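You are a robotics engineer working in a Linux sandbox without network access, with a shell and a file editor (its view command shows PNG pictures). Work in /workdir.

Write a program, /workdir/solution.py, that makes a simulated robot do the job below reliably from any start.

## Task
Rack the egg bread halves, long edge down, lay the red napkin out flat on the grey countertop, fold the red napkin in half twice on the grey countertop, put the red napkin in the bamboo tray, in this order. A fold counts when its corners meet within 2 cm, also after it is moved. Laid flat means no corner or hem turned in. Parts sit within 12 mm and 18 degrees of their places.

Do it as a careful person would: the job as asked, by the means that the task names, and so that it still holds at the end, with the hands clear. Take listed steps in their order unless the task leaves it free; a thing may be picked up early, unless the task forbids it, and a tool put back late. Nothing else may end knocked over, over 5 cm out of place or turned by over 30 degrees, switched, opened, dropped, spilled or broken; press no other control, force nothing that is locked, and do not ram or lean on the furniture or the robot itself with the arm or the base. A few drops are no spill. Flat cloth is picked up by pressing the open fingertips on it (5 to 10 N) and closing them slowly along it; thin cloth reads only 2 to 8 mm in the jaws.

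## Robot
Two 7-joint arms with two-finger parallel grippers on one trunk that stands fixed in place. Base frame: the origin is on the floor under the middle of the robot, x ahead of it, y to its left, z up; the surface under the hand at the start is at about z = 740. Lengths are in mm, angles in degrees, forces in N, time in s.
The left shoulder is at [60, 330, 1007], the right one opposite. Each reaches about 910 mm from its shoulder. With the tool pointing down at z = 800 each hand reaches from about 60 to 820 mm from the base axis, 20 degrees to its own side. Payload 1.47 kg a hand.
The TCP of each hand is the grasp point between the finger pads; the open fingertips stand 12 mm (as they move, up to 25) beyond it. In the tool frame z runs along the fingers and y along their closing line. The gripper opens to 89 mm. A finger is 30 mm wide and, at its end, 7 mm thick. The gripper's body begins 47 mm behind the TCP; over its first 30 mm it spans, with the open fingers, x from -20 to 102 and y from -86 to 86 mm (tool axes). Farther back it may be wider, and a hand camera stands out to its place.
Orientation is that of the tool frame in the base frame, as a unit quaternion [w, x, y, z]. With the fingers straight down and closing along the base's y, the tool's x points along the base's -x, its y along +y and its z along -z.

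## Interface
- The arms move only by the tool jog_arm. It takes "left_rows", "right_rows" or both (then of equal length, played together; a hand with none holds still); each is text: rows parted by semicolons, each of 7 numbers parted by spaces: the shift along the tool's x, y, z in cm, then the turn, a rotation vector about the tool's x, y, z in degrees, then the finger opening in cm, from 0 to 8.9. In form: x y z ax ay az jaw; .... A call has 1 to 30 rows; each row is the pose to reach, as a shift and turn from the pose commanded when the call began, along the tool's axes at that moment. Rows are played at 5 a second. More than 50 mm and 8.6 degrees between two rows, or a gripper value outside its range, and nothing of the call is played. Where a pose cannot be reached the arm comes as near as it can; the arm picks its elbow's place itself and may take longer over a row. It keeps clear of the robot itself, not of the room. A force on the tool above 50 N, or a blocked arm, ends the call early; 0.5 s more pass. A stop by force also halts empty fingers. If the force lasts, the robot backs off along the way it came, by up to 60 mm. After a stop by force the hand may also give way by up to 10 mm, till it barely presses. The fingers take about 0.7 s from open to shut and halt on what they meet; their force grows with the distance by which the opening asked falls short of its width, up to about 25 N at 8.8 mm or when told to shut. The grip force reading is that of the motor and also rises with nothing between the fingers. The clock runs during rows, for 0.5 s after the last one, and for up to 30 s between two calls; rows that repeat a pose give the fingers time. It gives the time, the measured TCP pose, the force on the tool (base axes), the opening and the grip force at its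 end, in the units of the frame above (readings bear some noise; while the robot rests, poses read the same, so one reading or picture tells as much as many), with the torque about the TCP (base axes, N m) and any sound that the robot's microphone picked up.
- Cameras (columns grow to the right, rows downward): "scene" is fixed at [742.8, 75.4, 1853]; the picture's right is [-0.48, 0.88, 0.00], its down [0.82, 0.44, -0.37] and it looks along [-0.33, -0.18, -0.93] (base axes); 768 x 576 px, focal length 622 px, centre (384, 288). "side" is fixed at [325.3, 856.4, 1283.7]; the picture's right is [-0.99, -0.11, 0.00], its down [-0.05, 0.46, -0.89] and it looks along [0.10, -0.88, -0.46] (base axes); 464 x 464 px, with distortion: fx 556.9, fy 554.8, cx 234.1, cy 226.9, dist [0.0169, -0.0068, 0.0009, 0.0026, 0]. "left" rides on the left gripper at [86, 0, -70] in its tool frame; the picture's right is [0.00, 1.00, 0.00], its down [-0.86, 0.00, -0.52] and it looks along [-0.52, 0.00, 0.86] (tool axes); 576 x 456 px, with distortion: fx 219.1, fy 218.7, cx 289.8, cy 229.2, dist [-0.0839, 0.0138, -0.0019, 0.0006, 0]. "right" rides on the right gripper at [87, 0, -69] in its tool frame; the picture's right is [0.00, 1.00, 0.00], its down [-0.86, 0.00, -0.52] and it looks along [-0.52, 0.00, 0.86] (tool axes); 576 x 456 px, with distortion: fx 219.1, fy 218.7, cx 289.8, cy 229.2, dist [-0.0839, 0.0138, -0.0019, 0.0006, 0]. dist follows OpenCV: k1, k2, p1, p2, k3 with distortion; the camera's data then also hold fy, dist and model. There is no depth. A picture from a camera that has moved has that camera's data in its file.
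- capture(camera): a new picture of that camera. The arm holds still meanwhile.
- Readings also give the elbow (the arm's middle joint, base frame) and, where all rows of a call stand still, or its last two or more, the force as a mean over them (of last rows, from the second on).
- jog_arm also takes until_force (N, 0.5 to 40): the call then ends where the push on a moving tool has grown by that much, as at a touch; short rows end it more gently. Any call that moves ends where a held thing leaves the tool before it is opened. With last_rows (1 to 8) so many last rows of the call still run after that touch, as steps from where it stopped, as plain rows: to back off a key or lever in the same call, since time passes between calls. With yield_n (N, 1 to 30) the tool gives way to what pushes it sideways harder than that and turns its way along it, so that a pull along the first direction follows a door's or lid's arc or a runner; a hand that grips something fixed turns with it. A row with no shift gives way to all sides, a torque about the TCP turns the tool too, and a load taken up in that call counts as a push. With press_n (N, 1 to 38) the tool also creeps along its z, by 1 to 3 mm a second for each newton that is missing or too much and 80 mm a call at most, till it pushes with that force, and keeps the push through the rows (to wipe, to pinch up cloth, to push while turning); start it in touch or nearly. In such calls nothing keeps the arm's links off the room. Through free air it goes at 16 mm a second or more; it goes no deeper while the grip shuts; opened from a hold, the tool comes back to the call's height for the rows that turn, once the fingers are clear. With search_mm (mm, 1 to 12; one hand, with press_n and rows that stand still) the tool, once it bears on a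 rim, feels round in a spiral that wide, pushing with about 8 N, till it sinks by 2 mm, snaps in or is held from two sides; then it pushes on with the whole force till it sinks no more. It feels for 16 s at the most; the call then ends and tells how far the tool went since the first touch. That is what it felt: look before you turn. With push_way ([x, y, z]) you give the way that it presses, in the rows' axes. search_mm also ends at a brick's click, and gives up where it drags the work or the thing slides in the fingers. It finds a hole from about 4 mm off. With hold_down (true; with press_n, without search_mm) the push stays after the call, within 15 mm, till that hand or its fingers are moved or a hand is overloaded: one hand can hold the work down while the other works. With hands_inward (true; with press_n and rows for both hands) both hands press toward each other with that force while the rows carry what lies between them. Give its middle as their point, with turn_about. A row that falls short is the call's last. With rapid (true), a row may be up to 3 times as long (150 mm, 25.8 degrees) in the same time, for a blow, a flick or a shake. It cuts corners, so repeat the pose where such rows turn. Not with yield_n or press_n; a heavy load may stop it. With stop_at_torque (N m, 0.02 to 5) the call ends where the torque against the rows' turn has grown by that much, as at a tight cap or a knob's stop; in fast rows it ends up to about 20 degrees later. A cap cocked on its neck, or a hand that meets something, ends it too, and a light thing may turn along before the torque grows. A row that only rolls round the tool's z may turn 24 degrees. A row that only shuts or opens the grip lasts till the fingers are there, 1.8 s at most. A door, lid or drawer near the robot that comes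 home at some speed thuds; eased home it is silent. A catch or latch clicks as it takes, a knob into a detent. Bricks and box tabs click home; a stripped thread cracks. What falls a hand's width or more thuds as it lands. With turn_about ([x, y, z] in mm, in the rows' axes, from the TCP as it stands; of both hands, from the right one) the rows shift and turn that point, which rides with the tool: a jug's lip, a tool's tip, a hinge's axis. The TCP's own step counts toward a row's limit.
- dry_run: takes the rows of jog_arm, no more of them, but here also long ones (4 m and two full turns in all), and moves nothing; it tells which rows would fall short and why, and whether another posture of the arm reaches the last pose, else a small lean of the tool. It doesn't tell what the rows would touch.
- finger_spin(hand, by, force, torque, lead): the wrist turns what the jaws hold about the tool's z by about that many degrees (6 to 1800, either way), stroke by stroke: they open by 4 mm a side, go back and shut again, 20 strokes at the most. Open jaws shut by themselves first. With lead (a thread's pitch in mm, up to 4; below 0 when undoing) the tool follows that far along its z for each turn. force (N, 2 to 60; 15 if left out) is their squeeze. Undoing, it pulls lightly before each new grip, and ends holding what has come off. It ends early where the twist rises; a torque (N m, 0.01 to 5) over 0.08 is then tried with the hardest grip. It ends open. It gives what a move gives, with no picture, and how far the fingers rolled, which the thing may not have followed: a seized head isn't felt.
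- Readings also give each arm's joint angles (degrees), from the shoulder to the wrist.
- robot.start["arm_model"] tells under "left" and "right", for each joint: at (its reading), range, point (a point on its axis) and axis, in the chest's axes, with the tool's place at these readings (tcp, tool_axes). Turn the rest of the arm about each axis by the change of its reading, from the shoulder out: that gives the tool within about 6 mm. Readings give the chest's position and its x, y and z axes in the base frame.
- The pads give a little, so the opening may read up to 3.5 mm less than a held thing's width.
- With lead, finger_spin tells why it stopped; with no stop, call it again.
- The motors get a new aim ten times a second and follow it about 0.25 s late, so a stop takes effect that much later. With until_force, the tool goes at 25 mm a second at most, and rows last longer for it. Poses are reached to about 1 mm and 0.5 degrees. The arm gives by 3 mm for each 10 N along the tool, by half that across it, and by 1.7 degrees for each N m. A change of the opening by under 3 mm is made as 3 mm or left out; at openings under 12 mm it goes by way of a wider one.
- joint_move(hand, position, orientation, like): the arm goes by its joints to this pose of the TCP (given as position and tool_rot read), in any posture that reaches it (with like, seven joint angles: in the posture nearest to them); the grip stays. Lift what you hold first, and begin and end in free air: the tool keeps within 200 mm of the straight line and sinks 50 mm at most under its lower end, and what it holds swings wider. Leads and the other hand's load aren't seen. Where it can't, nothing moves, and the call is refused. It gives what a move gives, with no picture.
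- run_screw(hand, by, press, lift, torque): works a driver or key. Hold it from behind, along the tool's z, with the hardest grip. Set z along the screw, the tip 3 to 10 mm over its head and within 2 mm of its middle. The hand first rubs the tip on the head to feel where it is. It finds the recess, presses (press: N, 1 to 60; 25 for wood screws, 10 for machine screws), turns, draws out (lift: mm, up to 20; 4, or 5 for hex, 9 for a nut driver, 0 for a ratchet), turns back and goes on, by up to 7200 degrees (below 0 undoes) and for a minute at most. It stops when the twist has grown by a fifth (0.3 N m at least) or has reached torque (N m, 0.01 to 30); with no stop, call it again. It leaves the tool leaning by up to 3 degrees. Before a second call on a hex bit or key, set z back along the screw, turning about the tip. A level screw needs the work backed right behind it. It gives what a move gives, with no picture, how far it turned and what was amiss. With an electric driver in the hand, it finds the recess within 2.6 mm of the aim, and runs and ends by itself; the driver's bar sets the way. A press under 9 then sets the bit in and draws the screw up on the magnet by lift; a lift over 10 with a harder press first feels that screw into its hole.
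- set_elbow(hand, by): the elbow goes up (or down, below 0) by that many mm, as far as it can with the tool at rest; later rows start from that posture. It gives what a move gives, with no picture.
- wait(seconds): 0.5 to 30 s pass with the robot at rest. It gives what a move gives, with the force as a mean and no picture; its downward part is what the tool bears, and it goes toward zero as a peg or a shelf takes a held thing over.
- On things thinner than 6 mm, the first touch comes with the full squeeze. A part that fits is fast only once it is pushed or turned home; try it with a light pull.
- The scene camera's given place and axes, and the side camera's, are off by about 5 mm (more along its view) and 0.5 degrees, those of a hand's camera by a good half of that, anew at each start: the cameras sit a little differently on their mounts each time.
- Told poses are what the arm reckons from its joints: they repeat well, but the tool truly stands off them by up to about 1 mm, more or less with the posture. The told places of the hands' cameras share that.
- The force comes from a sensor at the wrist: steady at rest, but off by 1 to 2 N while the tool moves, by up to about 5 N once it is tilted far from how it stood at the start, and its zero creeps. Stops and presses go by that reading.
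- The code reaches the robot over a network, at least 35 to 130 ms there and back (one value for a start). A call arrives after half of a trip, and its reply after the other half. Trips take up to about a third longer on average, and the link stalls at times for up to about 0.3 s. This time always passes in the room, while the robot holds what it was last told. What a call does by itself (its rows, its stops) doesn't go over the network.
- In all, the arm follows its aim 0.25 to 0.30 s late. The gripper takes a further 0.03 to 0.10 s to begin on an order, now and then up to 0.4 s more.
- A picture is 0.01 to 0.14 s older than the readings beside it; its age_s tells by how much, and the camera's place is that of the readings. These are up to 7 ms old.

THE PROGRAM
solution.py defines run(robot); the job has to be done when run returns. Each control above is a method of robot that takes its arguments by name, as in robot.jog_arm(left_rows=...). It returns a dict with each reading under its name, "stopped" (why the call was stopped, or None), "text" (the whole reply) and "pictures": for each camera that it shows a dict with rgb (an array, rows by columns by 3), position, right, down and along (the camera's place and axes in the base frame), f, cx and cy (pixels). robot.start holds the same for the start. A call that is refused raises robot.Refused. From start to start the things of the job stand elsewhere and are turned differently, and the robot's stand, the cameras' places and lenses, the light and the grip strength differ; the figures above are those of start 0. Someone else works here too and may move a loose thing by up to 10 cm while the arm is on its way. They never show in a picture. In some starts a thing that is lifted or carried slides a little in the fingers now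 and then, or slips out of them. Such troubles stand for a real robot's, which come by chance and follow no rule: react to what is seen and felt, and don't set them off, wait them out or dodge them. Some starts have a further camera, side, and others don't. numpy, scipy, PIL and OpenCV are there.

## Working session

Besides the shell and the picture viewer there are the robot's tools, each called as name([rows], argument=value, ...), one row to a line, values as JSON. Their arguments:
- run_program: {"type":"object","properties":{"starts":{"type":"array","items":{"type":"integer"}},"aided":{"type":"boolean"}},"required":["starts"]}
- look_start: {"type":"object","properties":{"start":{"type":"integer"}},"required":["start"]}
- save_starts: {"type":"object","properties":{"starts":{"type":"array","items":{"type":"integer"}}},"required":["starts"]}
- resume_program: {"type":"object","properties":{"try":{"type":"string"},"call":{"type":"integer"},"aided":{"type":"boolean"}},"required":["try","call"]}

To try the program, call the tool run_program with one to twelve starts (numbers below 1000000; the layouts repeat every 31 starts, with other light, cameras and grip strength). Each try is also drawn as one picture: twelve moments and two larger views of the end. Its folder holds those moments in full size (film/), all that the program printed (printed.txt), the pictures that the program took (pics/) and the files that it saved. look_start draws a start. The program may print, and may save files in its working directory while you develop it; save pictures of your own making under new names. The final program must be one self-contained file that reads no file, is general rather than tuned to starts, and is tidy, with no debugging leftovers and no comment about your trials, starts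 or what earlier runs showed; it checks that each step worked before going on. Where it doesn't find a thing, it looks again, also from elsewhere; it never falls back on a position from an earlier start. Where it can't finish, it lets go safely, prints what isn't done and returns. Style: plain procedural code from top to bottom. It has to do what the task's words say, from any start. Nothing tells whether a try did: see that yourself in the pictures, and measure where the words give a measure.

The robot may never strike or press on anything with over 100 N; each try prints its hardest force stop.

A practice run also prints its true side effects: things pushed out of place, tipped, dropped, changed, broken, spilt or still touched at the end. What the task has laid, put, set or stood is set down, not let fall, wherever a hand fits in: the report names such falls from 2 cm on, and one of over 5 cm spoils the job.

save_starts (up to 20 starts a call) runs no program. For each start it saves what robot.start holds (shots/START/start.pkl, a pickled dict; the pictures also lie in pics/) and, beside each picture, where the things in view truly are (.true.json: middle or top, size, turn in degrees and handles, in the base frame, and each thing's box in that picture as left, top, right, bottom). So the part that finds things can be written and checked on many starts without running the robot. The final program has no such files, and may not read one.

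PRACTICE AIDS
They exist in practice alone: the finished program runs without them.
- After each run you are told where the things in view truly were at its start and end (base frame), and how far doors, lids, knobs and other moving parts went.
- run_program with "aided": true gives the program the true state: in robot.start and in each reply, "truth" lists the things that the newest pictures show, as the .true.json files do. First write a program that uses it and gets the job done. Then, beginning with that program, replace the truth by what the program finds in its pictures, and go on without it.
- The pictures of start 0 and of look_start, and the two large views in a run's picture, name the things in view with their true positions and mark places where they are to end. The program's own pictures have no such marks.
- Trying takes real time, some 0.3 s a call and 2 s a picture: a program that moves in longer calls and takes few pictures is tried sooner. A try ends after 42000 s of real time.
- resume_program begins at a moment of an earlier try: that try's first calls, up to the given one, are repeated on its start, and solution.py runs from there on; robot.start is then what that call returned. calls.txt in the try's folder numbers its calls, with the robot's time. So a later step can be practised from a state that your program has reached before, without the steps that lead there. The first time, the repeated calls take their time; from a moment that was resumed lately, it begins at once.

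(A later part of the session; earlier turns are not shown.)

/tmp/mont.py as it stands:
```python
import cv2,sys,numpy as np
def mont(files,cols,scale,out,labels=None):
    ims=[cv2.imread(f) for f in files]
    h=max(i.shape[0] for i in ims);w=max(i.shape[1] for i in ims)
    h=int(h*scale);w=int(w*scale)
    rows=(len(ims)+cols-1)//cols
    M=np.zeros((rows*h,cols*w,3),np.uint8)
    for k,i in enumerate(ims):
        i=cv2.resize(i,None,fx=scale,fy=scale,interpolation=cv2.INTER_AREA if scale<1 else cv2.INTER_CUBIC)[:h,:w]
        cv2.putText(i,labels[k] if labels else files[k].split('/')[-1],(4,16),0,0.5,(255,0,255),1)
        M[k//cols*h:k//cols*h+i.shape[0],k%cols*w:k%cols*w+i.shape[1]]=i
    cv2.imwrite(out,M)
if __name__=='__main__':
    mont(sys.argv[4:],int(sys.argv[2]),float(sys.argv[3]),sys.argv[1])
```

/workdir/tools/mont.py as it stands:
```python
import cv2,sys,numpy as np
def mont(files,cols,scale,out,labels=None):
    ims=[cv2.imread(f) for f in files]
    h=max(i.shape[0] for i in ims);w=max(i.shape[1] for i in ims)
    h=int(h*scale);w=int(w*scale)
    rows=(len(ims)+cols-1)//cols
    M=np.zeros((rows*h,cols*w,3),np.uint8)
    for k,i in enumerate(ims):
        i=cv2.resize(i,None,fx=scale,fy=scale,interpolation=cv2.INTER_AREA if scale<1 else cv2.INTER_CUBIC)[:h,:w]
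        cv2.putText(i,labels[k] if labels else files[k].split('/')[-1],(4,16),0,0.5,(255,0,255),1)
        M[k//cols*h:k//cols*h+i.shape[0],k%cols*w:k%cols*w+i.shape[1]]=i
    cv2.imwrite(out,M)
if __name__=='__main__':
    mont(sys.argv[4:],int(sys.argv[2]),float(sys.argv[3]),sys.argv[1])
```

```bash
mkdir -p /workdir/dev; cd /workdir; cat > dev/base0.py <<'E'
import time, math, pickle
import numpy as np, cv2
from scipy.spatial.transform import Rotation as Rot

S = {}
T0 = time.time()
def note(r, tag=''):
    for k, v in r.items():
        if k != 'pictures': S[k] = v
    print(f"[{time.time()-T0:7.1f}s real, sim {r.get('time')}] {tag} stopped={r.get('stopped')} pics={list(r.get('pictures',{}))}", flush=True)
    return r
def pose(h):
    q = S[h + '_tool_rot']
    return np.array(S[h + '_position'], float), Rot.from_quat([q[1], q[2], q[3], q[0]]).as_matrix()
def down(yaw, tilt=0, roll=0):
    """tool x (camera side) toward yaw; tilt>0 swings the fingers toward the camera side"""
    a = math.radians(yaw)
    x = np.array([math.cos(a), math.sin(a), 0]); z = np.array([0, 0, -1.])
    R = np.column_stack([x, np.cross(z, x), z])
    return R @ Rot.from_euler('y', tilt, degrees=True).as_matrix() @ Rot.from_euler('x', roll, degrees=True).as_matrix()
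def quat(R):
    q = Rot.from_matrix(R).as_quat(); return [float(q[3]), float(q[0]), float(q[1]), float(q[2])]
def rows(h, poses):
    p0, R0 = pose(h)
    out = []
    for p, R, j in poses:
        d = R0.T @ (np.asarray(p) - p0) / 10; w = Rot.from_matrix(R0.T @ R).as_rotvec(degrees=True)
        out.append(' '.join(f'{v:.3f}' for v in (*d, *w, j / 10)))
    return '; '.join(out)
JAW = {'left': 88., 'right': 88.}
def go(robot, step=40, turn=8, hold=0, n=None, **kw):
    tg = {h: kw.pop(h) for h in ('left', 'right') if h in kw}
    st = {h: pose(h) for h in tg}; N = 1; full = {}
    for h, t in tg.items():
        p = st[h][0] if t[0] is None else np.array(t[0], float); R = st[h][1] if t[1] is None else t[1]; j = JAW[h] if len(t) < 3 else t[2]
        w = Rot.from_matrix(st[h][1].T @ R).as_rotvec()
        full[h] = (p, w, j, JAW[h])
        N = max(N, math.ceil(np.linalg.norm(p - st[h][0]) / step), math.ceil(np.degrees(np.linalg.norm(w)) / turn))
    if n: N = max(N, n)
    seq = {h: [(st[h][0] + (p - st[h][0]) * k / N, st[h][1] @ Rot.from_rotvec(w * k / N).as_matrix(), j0 + (j - j0) * k / N) for k in list(range(1, N + 1)) + [N] * hold] for h, (p, w, j, j0) in full.items()}
    for i in range(0, N + hold, 30):
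        r = note(robot.jog_arm(**{h + '_rows': rows(h, s[i:i + 30]) for h, s in seq.items()}, **kw), f'jog {list(tg)} {N}')
        if r['stopped']: print(r['text']); break
    for h in tg:
        JAW[h] = full[h][2]
        print('    ', h, S[h + '_position'], 'err', np.round(pose(h)[0] - full[h][0], 1), 'F', S[h + '_force'], 'jaw', S[h + '_opening'], S[h + '_grasp_force'], 'q', S[h + '_joint angles'])
    return r
def jm(robot, h, p, R, like=None):
    kw = {'like': like} if like is not None else {}
    r = note(robot.joint_move(hand=h, position=[float(v) for v in p], orientation=quat(R), **kw), 'jm ' + h)
    print('    ', h, S[h + '_position'], 'q', S[h + '_joint angles'])
    return r
def cap(robot, c):
    r = note(robot.capture(camera=c), 'cap ' + c)
    for t in r.get('truth', []) or []:
        if t['name'] in ('red napkin','egg bread half'): print('      ', {k: v for k, v in t.items() if k not in ('box',)})
    return r['pictures'][c]
E
cat > dev/e1.py <<'E'
def run(robot):
    note(robot.start, 'start')
    print(robot.start.get('truth'))
    r = robot.dry_run(right_rows='0 0 10 0 0 0 8.8; 0 0 10 0 0 -90 8.8; 0 0 10 0 0 90 8.8; -60 0 20 0 0 0 8.8')
    print(r['text']); print(list(r))
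    jm(robot, 'right', [560, -330, 950], down(0), like=[0, 0, 0, 90, 0, 90, 0])
    jm(robot, 'left', [450, 50, 1000], down(-40), like=[40, 0, 0, 90, 0, 90, 0])
    cap(robot, 'right'); cap(robot, 'left')
    r = go(robot, right=([685, -398, 860], down(-6)))
    print(r['text'])
    cap(robot, 'right')
    go(robot, right=([685, -398, 830], down(-78)))
    cap(robot, 'right')
    go(robot, right=([582, -242, 800], down(-88), 65))
    cap(robot, 'right')
    r = go(robot, right=([582, -242, 745], down(-88), 65), until_force=4, step=5)
    print(r['text'])
    cap(robot, 'right'); cap(robot, 'side')
    go(robot, right=(pose('right')[0] + [0, 0, 7], None, 65))
    for j in (55, 51, 48, 45):
        go(robot, right=(None, None, j), hold=3)
    cap(robot, 'right')
    go(robot, right=([582, -242, 800], down(-88)))
    cap(robot, 'right'); cap(robot, 'side')
    note(robot.wait(seconds=5), 'wait5')
E
cat dev/base0.py dev/e1.py > solution.py
```

```text
(no output)
```

run_program(starts=[0], aided=true)

```text
start 0: the program ran to its end; ended at 34 s after 24 calls; force stops 0; side effects: toast half3 is still touched; picture: runs/004_start0/film.png
truly, at the start (base frame, mm): toast rack middle [685.0, -398.0, 761.0], turned -78.0 degrees; egg bread half middle [324.0, -199.0, 748.0], turned 51.0 degrees; egg bread half middle [438.0, -300.0, 748.0], turned 13.0 degrees; egg bread half middle [690.0, -153.0, 748.0], turned -110.0 degrees; egg bread half middle [582.0, -242.0, 748.0], turned -88.0 degrees; red napkin middle [486.0, -54.0, 755.0], its own corners [[443.0, -83.0, 741.0], [381.0, -41.0, 755.0], [501.0, 114.0, 741.0], [588.0, -142.0, 741.0]], 37% lying open; grey countertop top [548.0, 153.0, 740.0], turned 90.0 degrees; napkin tray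 top [336.0, -463.0, 745.0], turned -91.0 degrees; bamboo tray middle [336.0, -463.0, 755.0], turned -91.0 degrees
truly, at the end (base frame, mm): toast rack middle [685.0, -398.0, 761.0], turned -78.0 degrees; egg bread half middle [324.0, -199.0, 748.0], turned 51.0 degrees; egg bread half middle [438.0, -300.0, 748.0], turned 13.0 degrees; egg bread half middle [690.0, -153.0, 748.0], turned -110.0 degrees; egg bread half middle [582.0, -244.0, 783.0], turned -88.0 degrees; red napkin middle [486.0, -54.0, 755.0], its own corners [[443.0, -83.0, 741.0], [381.0, -41.0, 755.0], [501.0, 114.0, 741.0], [588.0, -142.0, 741.0]], 37% lying open; grey countertop top [548.0, 153.0, 740.0], turned 90.0 degrees; napkin tray top [336.0, -463.0, 745.0], turned -91.0 degrees; bamboo tray middle [336.0, -463.0, 755.0], turned -91.0 degrees
 napkin', 'centre': [486.0, -54.0, 755.0], 'corners': [[373.0, -81.0, 750.0], [588.0, -142.0, 741.0], [616.0, 6.0, 763.0], [501.0, 114.0, 741.0]], 'top_z': 796.0, 'own_corners': [[443.0, -83.0, 741.0], [381.0, -41.0, 755.0], [501.0, 114.0, 741.0], [588.0, -142.0, 741.0]], 'lies_open': 0.37}
[   92.4s real, sim 27.6] jog ['right'] 1 stopped=None pics=[]
     right [581.5, -242.8, 799.6] err [-0.5 -0.8 -0.4] F [-0.3, -0.1, -0.2] jaw 49.2 8.8 q [24.4, 25.3, -15.8, 114.1, 10.0, 41.9, 90.5]
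[   93.5s real, sim None] cap right stopped=None pics=['right']
       {'name': 'egg bread half', 'centre': [324.0, -199.0, 748.0], 'size': [93.0, 49.0, 17.0], 'yaw': 51.0, 'tilt': 0, 'foot_top_z': [740.0, 757.0]}
       {'name': 'egg bread half', 'centre': [438.0, -300.0, 748.0], 'size': [93.0, 49.0, 17.0], 'yaw': 13.0, 'tilt': 0, 'foot_top_z': [740.0, 757.0]}
       {'name': 'egg bread half', 'centre': [690.0, -153.0, 748.0], 'size': [93.0, 49.0, 17.0], 'yaw': -110.0, 'tilt': 0, 'foot_top_z': [740.0, 757.0]}
       {'name': 'egg bread half', 'centre': [582.0, -244.0, 783.0], 'size': [93.0, 49.0, 17.0], 'yaw': -88.0, 'tilt': 0, 'foot_top_z': [775.0, 792.0]}
       {'name': 'red napkin', 'centre': [486.0, -54.0, 755.0], 'corners': [[373.0, -81.0, 750.0], [588.0, -142.0, 741.0], [616.0, 6.0, 763.0], [501.0, 114.0, 741.0]], 'top_z': 796.0, 'own_corners': [[443.0, -83.0, 741.0], [381.0, -41.0, 755.0], [501.0, 114.0, 741.0], [588.0, -142.0, 741.0]], 'lies_open': 0.37}
[   94.6s real, sim None] cap side stopped=None pics=['side']
       {'name': 'egg bread half', 'centre': [324.0, -199.0, 748.0], 'size': [93.0, 49.0, 17.0], 'yaw': 51.0, 'tilt': 0, 'foot_top_z': [740.0, 757.0]}
       {'name': 'egg bread half', 'centre': [438.0, -300.0, 748.0], 'size': [93.0, 49.0, 17.0], 'yaw': 13.0, 'tilt': 0, 'foot_top_z': [740.0, 757.0]}
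       {'name': 'egg bread half', 'centre': [690.0, -153.0, 748.0], 'size': [93.0, 49.0, 17.0], 'yaw': -110.0, 'tilt': 0, 'foot_top_z': [740.0, 757.0]}
       {'name': 'egg bread half', 'centre': [583.0, -244.0, 783.0], 'size': [93.0, 49.0, 17.0], 'yaw': -88.0, 'tilt': 0, 'foot_top_z': [775.0, 792.0]}
       {'name': 'red napkin', 'centre': [486.0, -54.0, 755.0], 'corners': [[373.0, -81.0, 750.0], [588.0, -142.0, 741.0], [616.0, 6.0, 763.0], [501.0, 114.0, 741.0]], 'top_z': 796.0, 'own_corners': [[443.0, -83.0, 741.0], [381.0, -41.0, 755.0], [501.0, 114.0, 741.0], [588.0, -142.0, 741.0]], 'lies_open': 0.37}
[  106.8s real, sim 33.6] wait5 stopped=None pics=[]
```

```bash
cd /workdir; ls runs/004_start0 runs/004_start0/*; grep -v "^       {" runs/004_start0/printed.txt | cut -c1-400; cat runs/004_start0/calls.txt | cut -c1-200
```

```text
runs/004_start0/calls.txt
runs/004_start0/film.png
runs/004_start0/printed.txt
runs/004_start0/solution.py

runs/004_start0:
calls.txt
film
film.png
pics
printed.txt
solution.py

runs/004_start0/film:
00_0s.png
01_8s.png
02_8s.png
03_13s.png
04_13s.png
05_18s.png
06_18s.png
07_24s.png
08_24s.png
09_34s.png
10_34s.png
11_34s.png

runs/004_start0/pics:
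000_left.json
000_left.png
000_right.json
000_right.png
000_scene.json
000_scene.png
000_side.json
000_side.png
005_right.json
005_right.png
006_left.json
006_left.png
008_right.json
008_right.png
011_right.json
011_right.png
013_right.json
013_right.png
015_right.json
015_right.png
017_side.json
017_side.png
024_right.json
024_right.png
026_right.json
026_right.png
027_side.json
027_side.png
[    0.1s real, sim 0.0] start stopped=None pics=['scene', 'right', 'left', 'side']
[{'name': 'toast rack', 'centre': [685.0, -398.0, 761.0], 'size': [112.0, 128.0, 42.0], 'yaw': -78.0, 'tilt': 0, 'foot_top_z': [740.0, 782.0]}, {'name': 'egg bread half', 'centre': [324.0, -199.0, 748.0], 'size': [93.0, 49.0, 17.0], 'yaw': 51.0, 'tilt': 0, 'foot_top_z': [740.0, 757.0]}, {'name': 'egg bread half', 'centre': [438.0, -300.0, 748.0], 'size': [93.0, 49.0, 17.0], 'yaw': 13.0, 'tilt': 0,
right hand would fall short: row 3, 4 (row 3: joint 2, 7 at its end (1 is at the shoulder); short by 1.0 mm and 26.0 degrees; no clear posture reaches the last pose from here)
['stopped', 'text', 'right hand would fall short', 'truth', 'pictures']
[   14.9s real, sim 4.2] jm right stopped=None pics=[]
     right [560.3, -329.8, 950.6] q [0.0, 6.7, 0.0, 111.6, 0.0, 61.7, -0.2]
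[   25.9s real, sim 7.7] jm left stopped=None pics=[]
     left [450.1, 50.1, 999.9] q [25.8, 0.9, 9.9, 110.4, -0.1, 68.7, -4.3]
[   27.7s real, sim None] cap right stopped=None pics=['right']
[   29.7s real, sim None] cap left stopped=None pics=['left']
[   35.9s real, sim 10.6] jog ['right'] 5 stopped=None pics=[]
     right [684.7, -398.1, 861.0] err [-0.3 -0.1  1. ] F [-0.3, -0.1, -0.4] jaw 88.8 0.2 q [-4.5, 36.4, -2.4, 83.6, 1.8, 59.8, -1.4]
time: 10.6
left_position: [450.0, 50.1, 999.9]
left_tool_rot: [0.001, 0.939, -0.343, 0.0]
left_force: [0.3, 0.5, 0.2]
left_torque: [-0.06, 0.06, 0.0]
left_opening: 88.8
left_grasp_force: 0.0
left_joint angles: [25.8, 0.9, 9.9, 110.4, -0.1, 68.7, -4.4]
left_elbow: [107.1, 296.9, 1299.0]
right_position: [684.7, -398.1, 861.0]
right_tool_rot: [-0.001, 0.999, -0.051, 0.002]
right_force: [-0.3, -0.1, -0.4]
right_torque: [0.02, -0.04, 0.0]
right_opening: 88.8
right_grasp_force: 0.2
right_joint angles: [-4.5, 36.4, -2.4, 83.6, 1.8, 59.8, -1.4]
right_elbow: [275.0, -349.3, 1212.0]
right joints allow a turn about the tool's z of: [190.0, -190.0]
chest position: [0.0, -0.0, 1006.9]
chest axes: [[1.0, 0.0, 0.0], [0.0, 1.0, 0.0], [0.0, 0.0, 1.0]]
[   37.1s real, sim None] cap right stopped=None pics=['right']
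[   44.3s real, sim 13.4] jog ['right'] 10 stopped=None pics=[]
     right [685.1, -398.2, 829.4] err [ 0.1 -0.2 -0.6] F [-0.2, 0.0, -0.6] jaw 88.8 0.2 q [5.4, 40.0, -15.4, 84.6, 11.7, 57.1, 65.4]
[   46.0s real, sim None] cap right stopped=None pics=['right']
[   50.6s real, sim 15.3] jog ['right'] 5 stopped=None pics=[]
     right [581.7, -242.6, 800.2] err [-0.3 -0.6  0.2] F [0.4, -0.4, -0.1] jaw 64.8 0.1 q [24.5, 25.1, -15.8, 114.4, 9.9, 41.6, 90.7]
[   51.9s real, sim None] cap right stopped=None pics=['right']
[   60.1s real, sim 18.3] jog ['right'] 12 stopped=stopped in row 11 (right hand): the force on the tool changed by as much as was asked; the commanded pose now lies on the row's line, as far along as the tool got pics=[]
time: 18.3
left_position: [450.0, 50.2, 999.9]
left_tool_rot: [0.001, 0.939, -0.343, 0.0]
left_force: [0.0, 0.2, -0.2]
left_torque: [-0.03, 0.02, 0.01]
left_opening: 88.8
left_grasp_force: 0.1
left_joint angles: [25.8, 0.9, 9.9, 110.5, -0.1, 68.7, -4.4]
left_elbow: [107.1, 296.9, 1299.0]
right_position: [581.6, -241.0, 759.6]
right_tool_rot: [0.0, 0.72, -0.694, 0.0]
right_force: [-0.6, -0.2, 0.9]
right_torque: [0.01, -0.04, 0.0]
right_opening: 64.8
right_grasp_force: 0.1
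right_joint angles: [23.5, 30.1, -14.3, 114.5, 11.9, 36.9, 89.3]
right_elbow: [240.0, -265.9, 1235.0]
right joints allow a turn about the tool's z of: [110.0, -310.0]
chest position: [0.0, -0.0, 1006.9]
chest axes: [[1.0, 0.0, 0.0], [0.0, 1.0, 0.0], [0.0, 0.0, 1.0]]
stopped in row 11 (right hand): the force on the tool changed by as much as was asked; the commanded pose now lies on the row's line, as far along as the tool got
     right [581.6, -241.0, 759.6] err [-0.4  1.  14.6] F [-0.6, -0.2, 0.9] jaw 64.8 0.1 q [23.5, 30.1, -14.3, 114.5, 11.9, 36.9, 89.3]
time: 18.3
left_position: [450.0, 50.2, 999.9]
left_tool_rot: [0.001, 0.939, -0.343, 0.0]
left_force: [0.0, 0.2, -0.2]
left_torque: [-0.03, 0.02, 0.01]
left_opening: 88.8
left_grasp_force: 0.1
left_joint angles: [25.8, 0.9, 9.9, 110.5, -0.1, 68.7, -4.4]
left_elbow: [107.1, 296.9, 1299.0]
right_position: [581.6, -241.0, 759.6]
right_tool_rot: [0.0, 0.72, -0.694, 0.0]
right_force: [-0.6, -0.2, 0.9]
right_torque: [0.01, -0.04, 0.0]
right_opening: 64.8
right_grasp_force: 0.1
right_joint angles: [23.5, 30.1, -14.3, 114.5, 11.9, 36.9, 89.3]
right_elbow: [240.0, -265.9, 1235.0]
right joints allow a turn about the tool's z of: [110.0, -310.0]
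chest position: [0.0, -0.0, 1006.9]
chest axes: [[1.0, 0.0, 0.0], [0.0, 1.0, 0.0], [0.0, 0.0, 1.0]]
stopped in row 11 (right hand): the force on the tool changed by as much as was asked; the commanded pose now lies on the row's line, as far along as the tool got
[   61.4s real, sim None] cap right stopped=None pics=['right']
[   62.8s real, sim None] cap side stopped=None pics=['side']
[   67.7s real, sim 20.3] jog ['right'] 1 stopped=None pics=[]
     right [582.0, -241.2, 765.2] err [ 0.4 -0.2 -1.4] F [-0.3, -0.1, -0.3] jaw 64.8 0.0 q [23.7, 29.4, -14.6, 114.4, 11.6, 37.5, 89.5]
[   72.9s real, sim 22.0] jog ['right'] 1 stopped=None pics=[]
     right [581.9, -241.2, 765.2] err [-0.1  0.   0. ] F [-0.3, 0.0, -0.2] jaw 54.8 0.1 q [23.7, 29.4, -14.6, 114.4, 11.6, 37.5, 89.5]
[   77.3s real, sim 23.5] jog ['right'] 1 stopped=None pics=[]
     right [581.9, -241.1, 765.2] err [0.  0.1 0. ] F [-0.2, 0.0, -0.3] jaw 50.8 0.1 q [23.7, 29.4, -14.6, 114.4, 11.6, 37.5, 89.5]
[   82.9s real, sim 25.0] jog ['right'] 1 stopped=None pics=[]
     right [581.9, -241.1, 765.2] err [0. 0. 0.] F [-0.2, 0.0, -0.2] jaw 49.2 3.1 q [23.7, 29.4, -14.6, 114.4, 11.6, 37.5, 89.5]
[   88.5s real, sim 26.6] jog ['right'] 1 stopped=None pics=[]
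     right [581.9, -241.1, 765.3] err [0.  0.  0.1] F [-0.2, 0.0, 0.0] jaw 49.2 9.4 q [23.7, 29.4, -14.6, 114.4, 11.6, 37.5, 89.5]
[   89.9s real, sim None] cap right stopped=None pics=['right']
[   92.4s real, sim 27.6] jog ['right'] 1 stopped=None pics=[]
     right [581.5, -242.8, 799.6] err [-0.5 -0.8 -0.4] F [-0.3, -0.1, -0.2] jaw 49.2 8.8 q [24.4, 25.3, -15.8, 114.1, 10.0, 41.9, 90.5]
[   93.5s real, sim None] cap right stopped=None pics=['right']
[   94.6s real, sim None] cap side stopped=None pics=['side']
[  106.8s real, sim 33.6] wait5 stopped=None pics=[]
1 0.2 s dry_run
2 4.2 s joint_move
3 7.7 s joint_move
4 7.9 s capture
5 8.0 s capture
6 10.6 s jog_arm
7 10.7 s capture
8 13.4 s jog_arm
9 13.6 s capture
10 15.3 s jog_arm
11 15.4 s capture
12 18.3 s jog_arm
13 18.4 s capture
14 18.6 s capture
15 20.3 s jog_arm
16 22.0 s jog_arm
17 23.5 s jog_arm
18 25.0 s jog_arm
19 26.6 s jog_arm
20 26.7 s capture
21 27.6 s jog_arm
22 27.8 s capture
23 27.9 s capture
24 33.6 s wait
```

View /workdir/runs/004_start0/film.png

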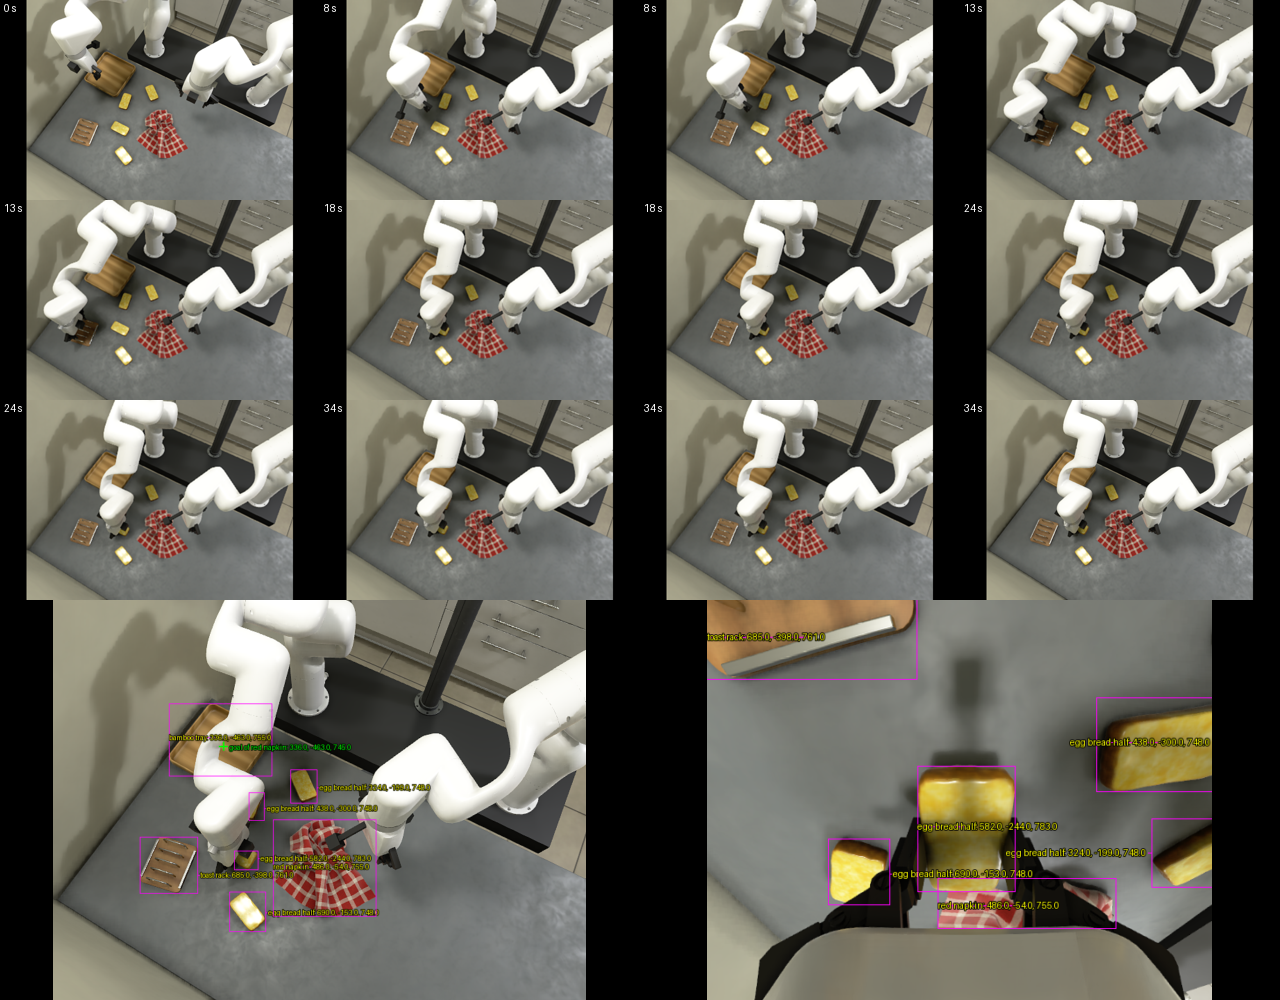

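```bash
cd /workdir/runs/004_start0/pics; python3 /workdir/tools/mont.py /workdir/view/a.png 3 1.1 005_right.png 006_left.png 008_right.png 011_right.png 013_right.png 015_right.png 017_side.png 024_right.png 027_side.png
```

```text
(no output)
```

View /workdir/view/a.png

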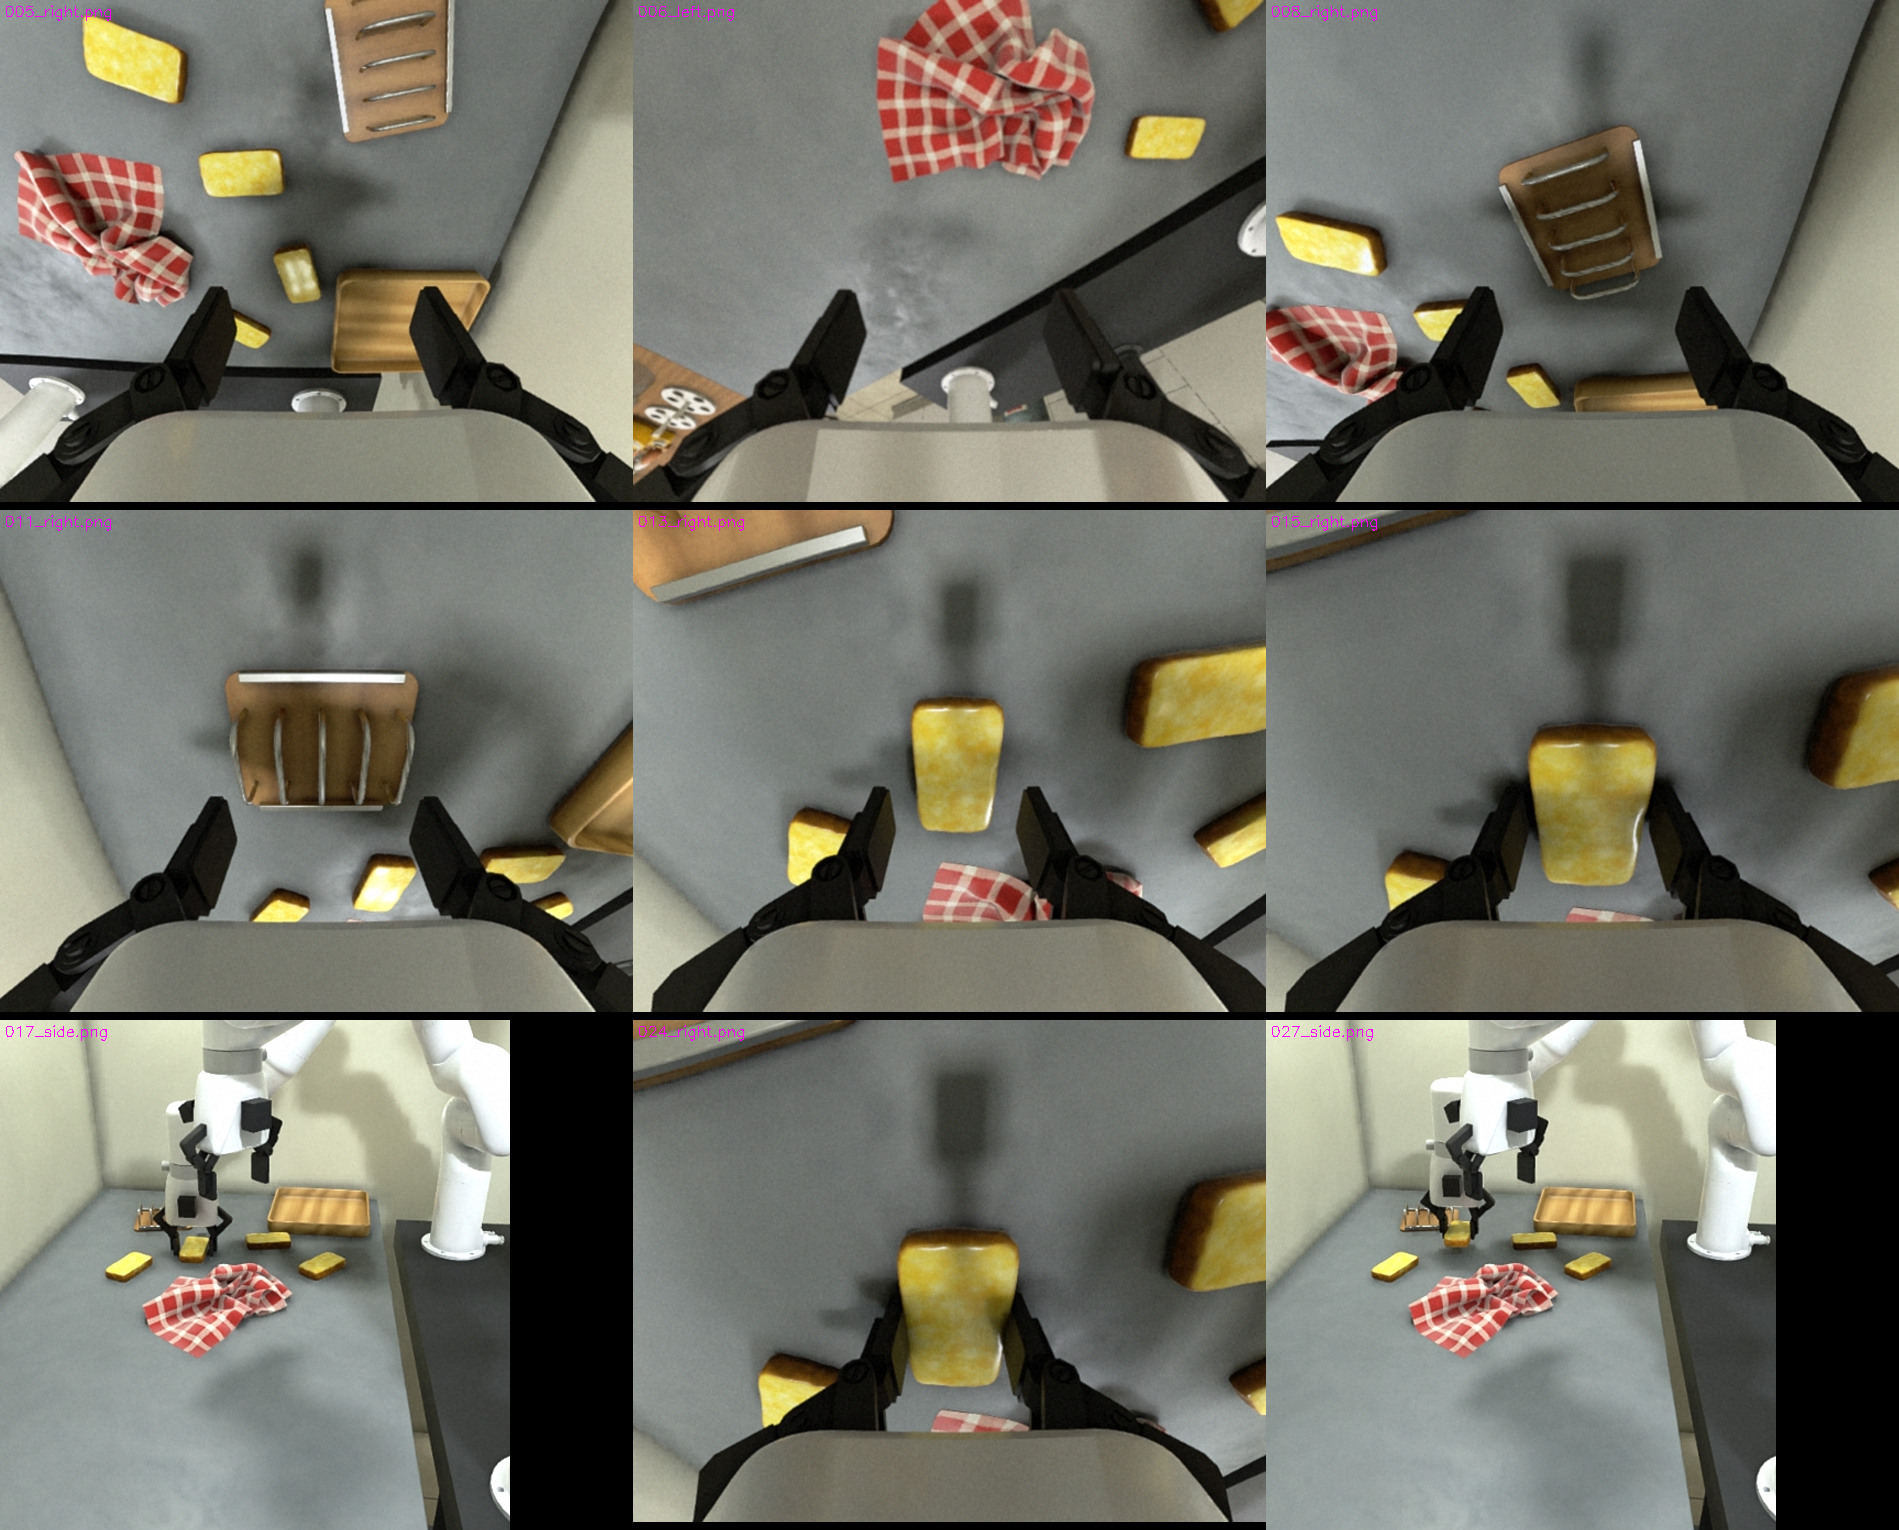

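```bash
cd /workdir; cat > tools/vis.py <<'E'
import cv2, json, numpy as np, glob, os, sys
def load(png):
    d=json.load(open(png[:-4]+'.json'))
    for k in ('position','right','down','along'): d[k]=np.array(d[k],float)
    d['rgb']=cv2.imread(png)[:,:,::-1].copy()
    return d
def project(p,P):
    P=np.asarray(P,float)-p['position']
    z=P@p['along']; zz=np.maximum(z,1e-3); x=P@p['right']/zz; y=P@p['down']/zz
    r2=x*x+y*y
    if p.get('dist') is not None:
        k1,k2,p1,p2,k3=p['dist']; g=1+k1*r2+k2*r2*r2+k3*r2**3
        x,y=x*g+2*p1*x*y+p2*(r2+2*x*x), y*g+p1*(r2+2*y*y)+2*p2*x*y
    u=p['cx']+p['f']*x; v=p['cy']+p.get('fy',p['f'])*y
    bad=(z<1)|(r2>4)
    return np.stack([np.where(bad,-1e4,u),np.where(bad,-1e4,v)],-1)
def top(p,c,half=250,z=741,s=2):
    """image: up=+x, left=+y"""
    g=np.arange(-half,half,1/s)
    X,Y=np.meshgrid(c[0]-g,c[1]-g,indexing='ij')
    uv=project(p,np.stack([X,Y,np.full_like(X,z)],-1)).astype(np.float32)
    return cv2.remap(p['rgb'],uv[...,0],uv[...,1],cv2.INTER_CUBIC)
def topgrid(p,c,half=250,z=741,s=2,pts=()):
    im=top(p,c,half,z,s)[:,:,::-1].copy()
    for v in range(-1500,1500,50):
        r=int((half+c[0]-v)*s); q=int((half+c[1]-v)*s)
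        if 0<r<im.shape[0]: cv2.line(im,(0,r),(8,r),(255,255,0),1); cv2.putText(im,str(v),(10,r+4),0,0.4,(255,255,0),1)
        if 0<q<im.shape[1]: cv2.line(im,(q,im.shape[0]-8),(q,im.shape[0]),(255,255,0),1); cv2.putText(im,str(v),(q-14,im.shape[0]-10),0,0.4,(255,255,0),1)
    for k,P in enumerate(pts):
        a=(int((half+c[1]-P[1])*s),int((half+c[0]-P[0])*s)); cv2.circle(im,a,4,(0,255,0),1); cv2.putText(im,str(k),(a[0]+5,a[1]-5),0,0.5,(0,255,0),1)
    return im
def grid(ims,cols):
    h=max(i.shape[0] for i in ims);w=max(i.shape[1] for i in ims)
    M=np.zeros(((len(ims)+cols-1)//cols*h,cols*w,3),np.uint8)
    for k,i in enumerate(ims): M[k//cols*h:k//cols*h+i.shape[0],k%cols*w:k%cols*w+i.shape[1]]=i
    return M
E
python3 - <<'E'
import sys; sys.path.insert(0,'/workdir/tools')
from vis import *
C=[[443.0, -83.0, 741.0], [381.0, -41.0, 755.0], [501.0, 114.0, 741.0], [588.0, -142.0, 741.0]]
a=topgrid(load('/workdir/shots/0/pics/000_scene.png'),(500,-20),200,pts=C)
b=topgrid(load('/workdir/runs/004_start0/pics/006_left.png'),(500,-20),200,pts=C)
p=load('/workdir/runs/004_start0/pics/011_right.png')
c=topgrid(p,(685,-398),100,z=746,s=4); d=topgrid(load('/workdir/runs/004_start0/pics/013_right.png'),(582,-242),100,z=757,s=4)
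cv2.imwrite('/workdir/view/a.png',grid([a,b,c,d],2))
E
```

```text
(no output)
```

View /workdir/view/a.png

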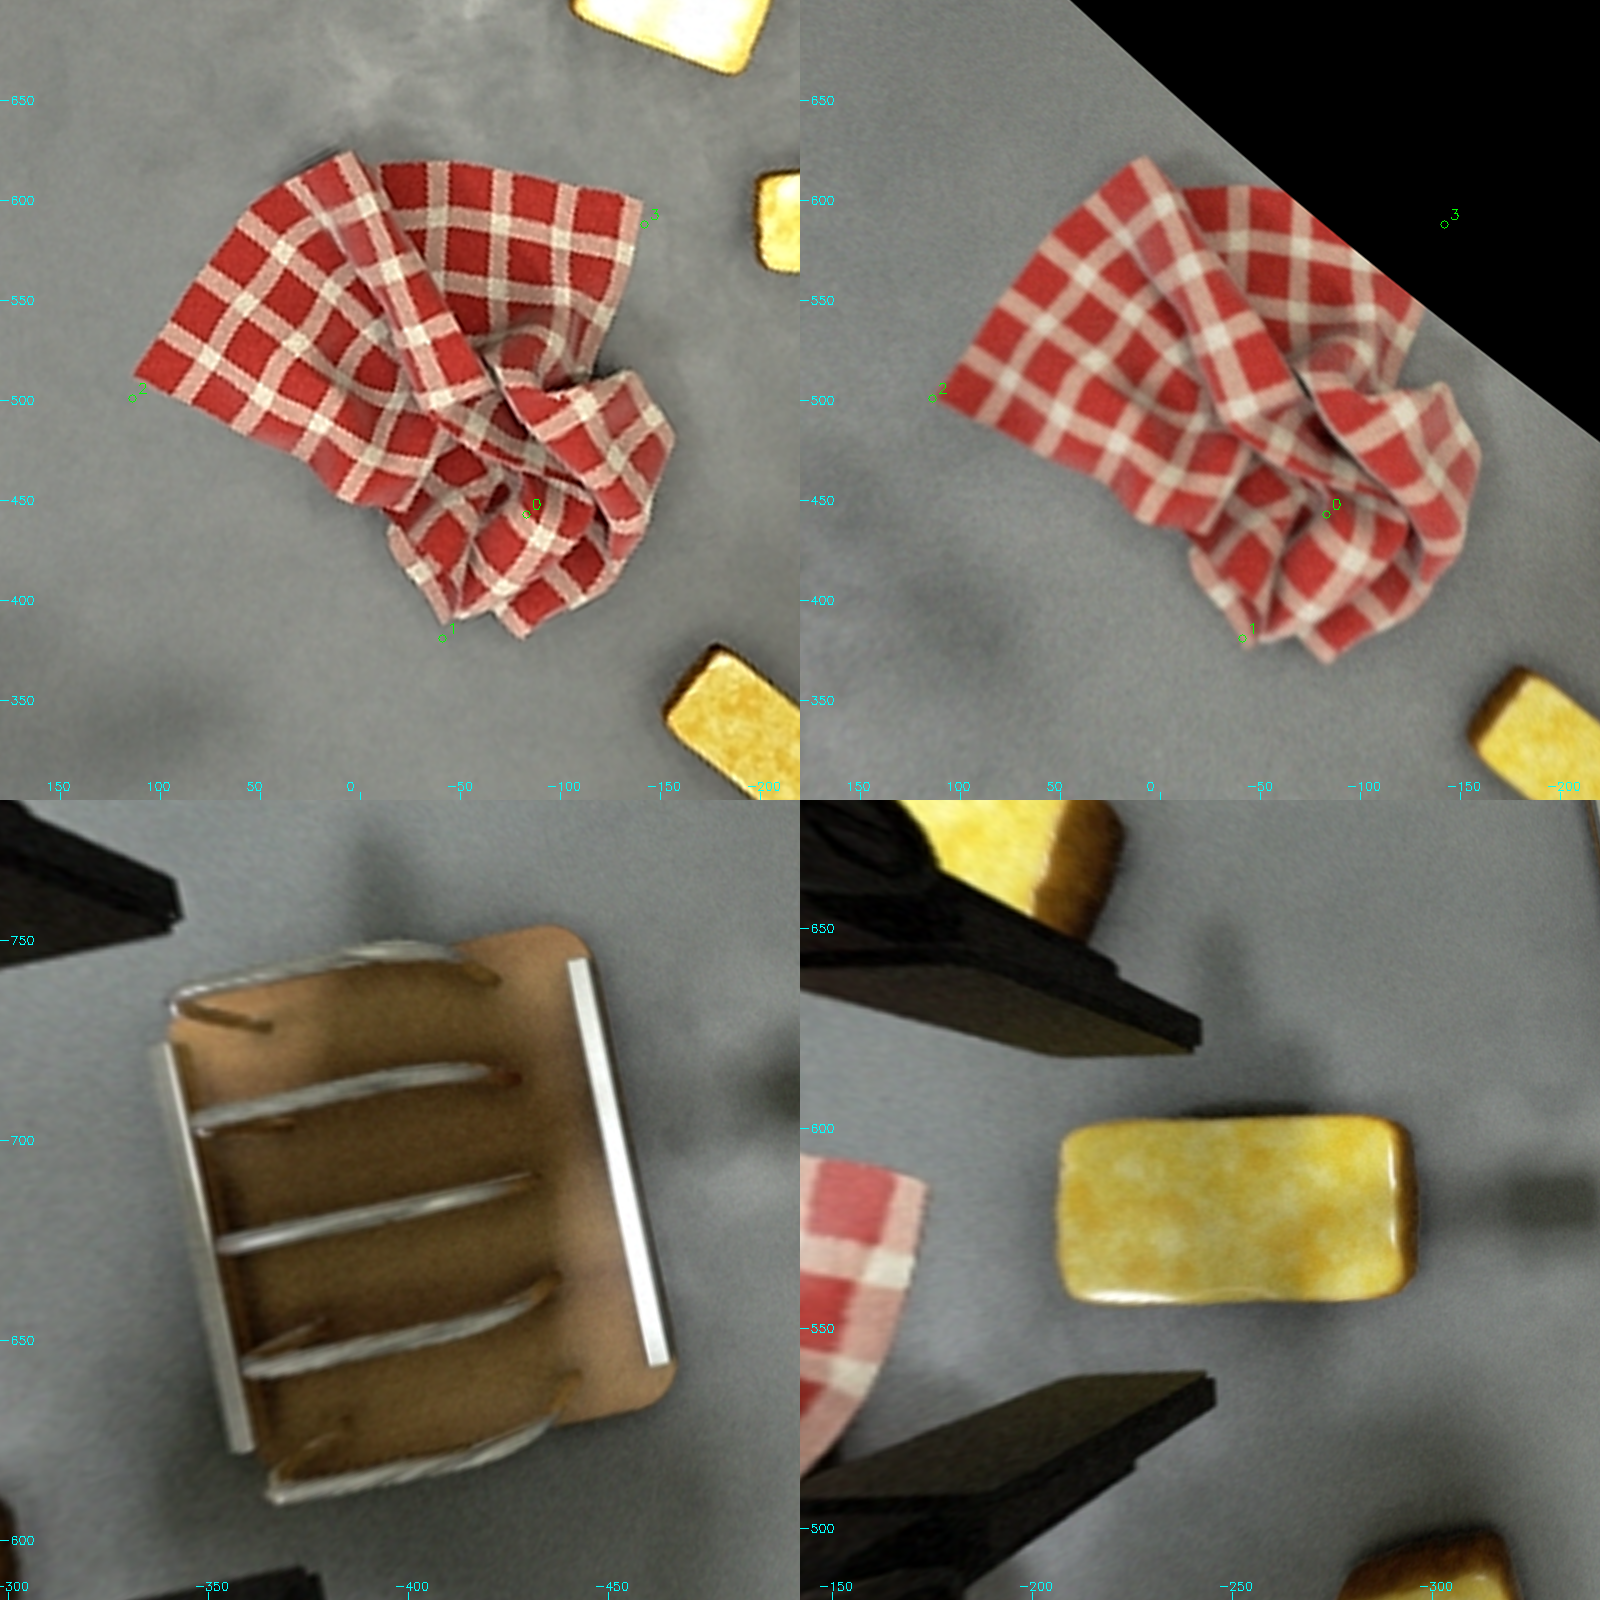

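```bash
cd /workdir; python3 - <<'E'
s=open('dev/base0.py').read()
s=s.replace("""        if t['name'] in ('red napkin','egg bread half'): print('      ', {k: v for k, v in t.items() if k not in ('box',)})""",
"""        if t['name'] in SHOW: print('      ', {k: v for k, v in t.items() if k not in ('box', 'name', 'corners', 'size')}); S['nap'] = t""")
s=s.replace("S = {}","S = {}\nSHOW = ['red napkin']")
s=s.replace("if r['stopped']: print(r['text']); break","if r['stopped']: break")
s+='''
def ext(w): return math.sqrt(55**2 - (w/2 - 8.5)**2) - 29.7
'''
open('dev/base0.py','w').write(s)
E
cat > dev/e2.py <<'E'
def run(robot):
    note(robot.start, 'start')
    A = np.array([501, 114]) + 18 * np.array([.26, -.96])
    B = np.array([588, -142]) + 18 * np.array([.21, .98]) + 13 * np.array([-.97, .26])
    jm(robot, 'right', [*B, 900], down(-15), like=[0, 0, 0, 90, 0, 90, 0])
    jm(robot, 'left', [*A, 900], down(15), like=[40, 0, 0, 90, 0, 90, 0])
    go(robot, left=([*A, 770], down(15), 40), right=([*B, 770], down(-15), 40), step=30)
    cap(robot, 'left'); cap(robot, 'right')
    r = go(robot, left=(None, None, 40), right=(None, None, 40), hold=6, press_n=7); print(r['text'])
    r = go(robot, left=(None, None, 0), right=(None, None, 0), n=10, hold=2, press_n=7); print(r['text'])
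    cap(robot, 'left'); cap(robot, 'right'); cap(robot, 'side')
    go(robot, left=([*A, 820], down(15)), right=([*B, 820], down(-15)), step=15)
    cap(robot, 'left'); cap(robot, 'right'); cap(robot, 'side')
    go(robot, left=([560, 200, 1120], down(0)), right=([560, -60, 1120], down(0)), step=25)
    cap(robot, 'scene'); cap(robot, 'side')
    for d in range(4):
        go(robot, left=([560, 210 + 10 * d, 1120], down(0)), right=([560, -60, 1120], down(0)), hold=2)
        cap(robot, 'scene')
        if S['left_force'][1] < -2: break
    cap(robot, 'side'); cap(robot, 'left'); cap(robot, 'right')
E
cat dev/base0.py dev/e2.py > solution.py
```

```text
(no output)
```

run_program(starts=[0], aided=true)

```text
start 0: the program ran to its end; ended at 35 s after 28 calls; force stops 0; side effects: napkin is still touched; picture: runs/005_start0/film.png
truly, at the start (base frame, mm): toast rack middle [685.0, -398.0, 761.0], turned -78.0 degrees; egg bread half middle [324.0, -199.0, 748.0], turned 51.0 degrees; egg bread half middle [438.0, -300.0, 748.0], turned 13.0 degrees; egg bread half middle [690.0, -153.0, 748.0], turned -110.0 degrees; egg bread half middle [582.0, -242.0, 748.0], turned -88.0 degrees; red napkin middle [486.0, -54.0, 755.0], its own corners [[443.0, -83.0, 741.0], [381.0, -41.0, 755.0], [501.0, 114.0, 741.0], [588.0, -142.0, 741.0]], 37% lying open; grey countertop top [548.0, 153.0, 740.0], turned 90.0 degrees; napkin tray top [336.0, -463.0, 745.0], turned -91.0 degrees; bamboo tray middle [336.0, -463.0, 755.0], turned -91.0 degrees
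truly, at the end (base frame, mm): toast rack middle [685.0, -398.0, 761.0], turned -78.0 degrees; egg bread half middle [324.0, -199.0, 748.0], turned 51.0 degrees; egg bread half middle [438.0, -300.0, 748.0], turned 13.0 degrees; egg bread half middle [690.0, -153.0, 748.0], turned -110.0 degrees; egg bread half middle [582.0, -242.0, 748.0], turned -88.0 degrees; red napkin middle [524.0, -53.0, 895.0], its own corners [[553.0, -63.0, 833.0], [434.0, 27.0, 741.0], [577.0, -105.0, 799.0], [571.0, -61.0, 1097.0]], 19% lying open; grey countertop top [548.0, 153.0, 740.0], turned 90.0 degrees; napkin tray top [336.0, -463.0, 745.0], turned -91.0 degrees
19}
[  187.7s real, sim 31.2] jog ['left', 'right'] 1 stopped=None pics=[]
     left [559.4, 220.7, 1119.4] err [-0.6  0.7 -0.6] F [0.0, 0.1, 0.0] jaw 0.0 20.5 q [29.7, 8.2, -19.4, 82.4, 2.7, 89.7, 10.6]
     right [559.5, -60.2, 1120.2] err [-0.5 -0.2  0.2] F [-0.3, 0.2, -0.4] jaw 2.0 24.8 q [32.9, 21.7, -6.5, 63.4, 2.3, 94.9, 26.8]
[  189.8s real, sim None] cap scene stopped=None pics=['scene']
       {'centre': [524.0, -54.0, 895.0], 'top_z': 1112.0, 'own_corners': [[553.0, -63.0, 833.0], [434.0, 27.0, 741.0], [577.0, -106.0, 800.0], [571.0, -61.0, 1097.0]], 'lies_open': 0.19}
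[  199.4s real, sim 32.7] jog ['left', 'right'] 1 stopped=None pics=[]
     left [560.5, 229.9, 1120.3] err [ 0.5 -0.1  0.3] F [0.1, -0.1, 0.2] jaw 0.0 20.5 q [28.8, 8.5, -19.9, 81.9, 3.1, 90.4, 9.2]
     right [560.6, -59.3, 1120.2] err [0.6 0.7 0.2] F [-0.1, 0.1, -0.4] jaw 2.0 25.2 q [32.6, 22.8, -6.5, 61.6, 2.9, 96.1, 27.1]
[  201.7s real, sim None] cap scene stopped=None pics=['scene']
       {'centre': [524.0, -53.0, 895.0], 'top_z': 1112.0, 'own_corners': [[552.0, -61.0, 834.0], [434.0, 27.0, 741.0], [573.0, -106.0, 800.0], [572.0, -60.0, 1097.0]], 'lies_open': 0.19}
[  210.3s real, sim 34.2] jog ['left', 'right'] 1 stopped=None pics=[]
     left [559.6, 240.4, 1120.2] err [-0.4  0.4  0.2] F [1.0, 0.4, -0.1] jaw 0.0 20.5 q [28.4, 7.5, -20.2, 83.3, 2.5, 89.6, 8.4]
     right [559.5, -60.2, 1120.2] err [-0.5 -0.2  0.2] F [-0.1, -0.1, -0.3] jaw 2.0 25.0 q [32.9, 21.8, -6.5, 63.2, 2.3, 95.0, 26.8]
[  212.4s real, sim None] cap scene stopped=None pics=['scene']
       {'centre': [524.0, -53.0, 895.0], 'top_z': 1112.0, 'own_corners': [[553.0, -63.0, 833.0], [434.0, 27.0, 741.0], [578.0, -105.0, 799.0], [571.0, -61.0, 1097.0]], 'lies_open': 0.19}
[  214.4s real, sim None] cap side stopped=None pics=['side']
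       {'centre': [524.0, -53.0, 895.0], 'top_z': 1112.0, 'own_corners': [[553.0, -63.0, 833.0], [434.0, 27.0, 741.0], [576.0, -106.0, 799.0], [571.0, -61.0, 1097.0]], 'lies_open': 0.19}
[  216.2s real, sim None] cap left stopped=None pics=['left']
       {'centre': [524.0, -53.0, 895.0], 'top_z': 1112.0, 'own_corners': [[553.0, -63.0, 833.0], [434.0, 27.0, 741.0], [576.0, -106.0, 799.0], [571.0, -61.0, 1097.0]], 'lies_open': 0.19}
[  218.0s real, sim None] cap right stopped=None pics=['right']
       {'centre': [524.0, -53.0, 895.0], 'top_z': 1112.0, 'own_corners': [[553.0, -63.0, 833.0], [434.0, 27.0, 741.0], [577.0, -106.0, 799.0], [571.0, -61.0, 1097.0]], 'lies_open': 0.19}
```

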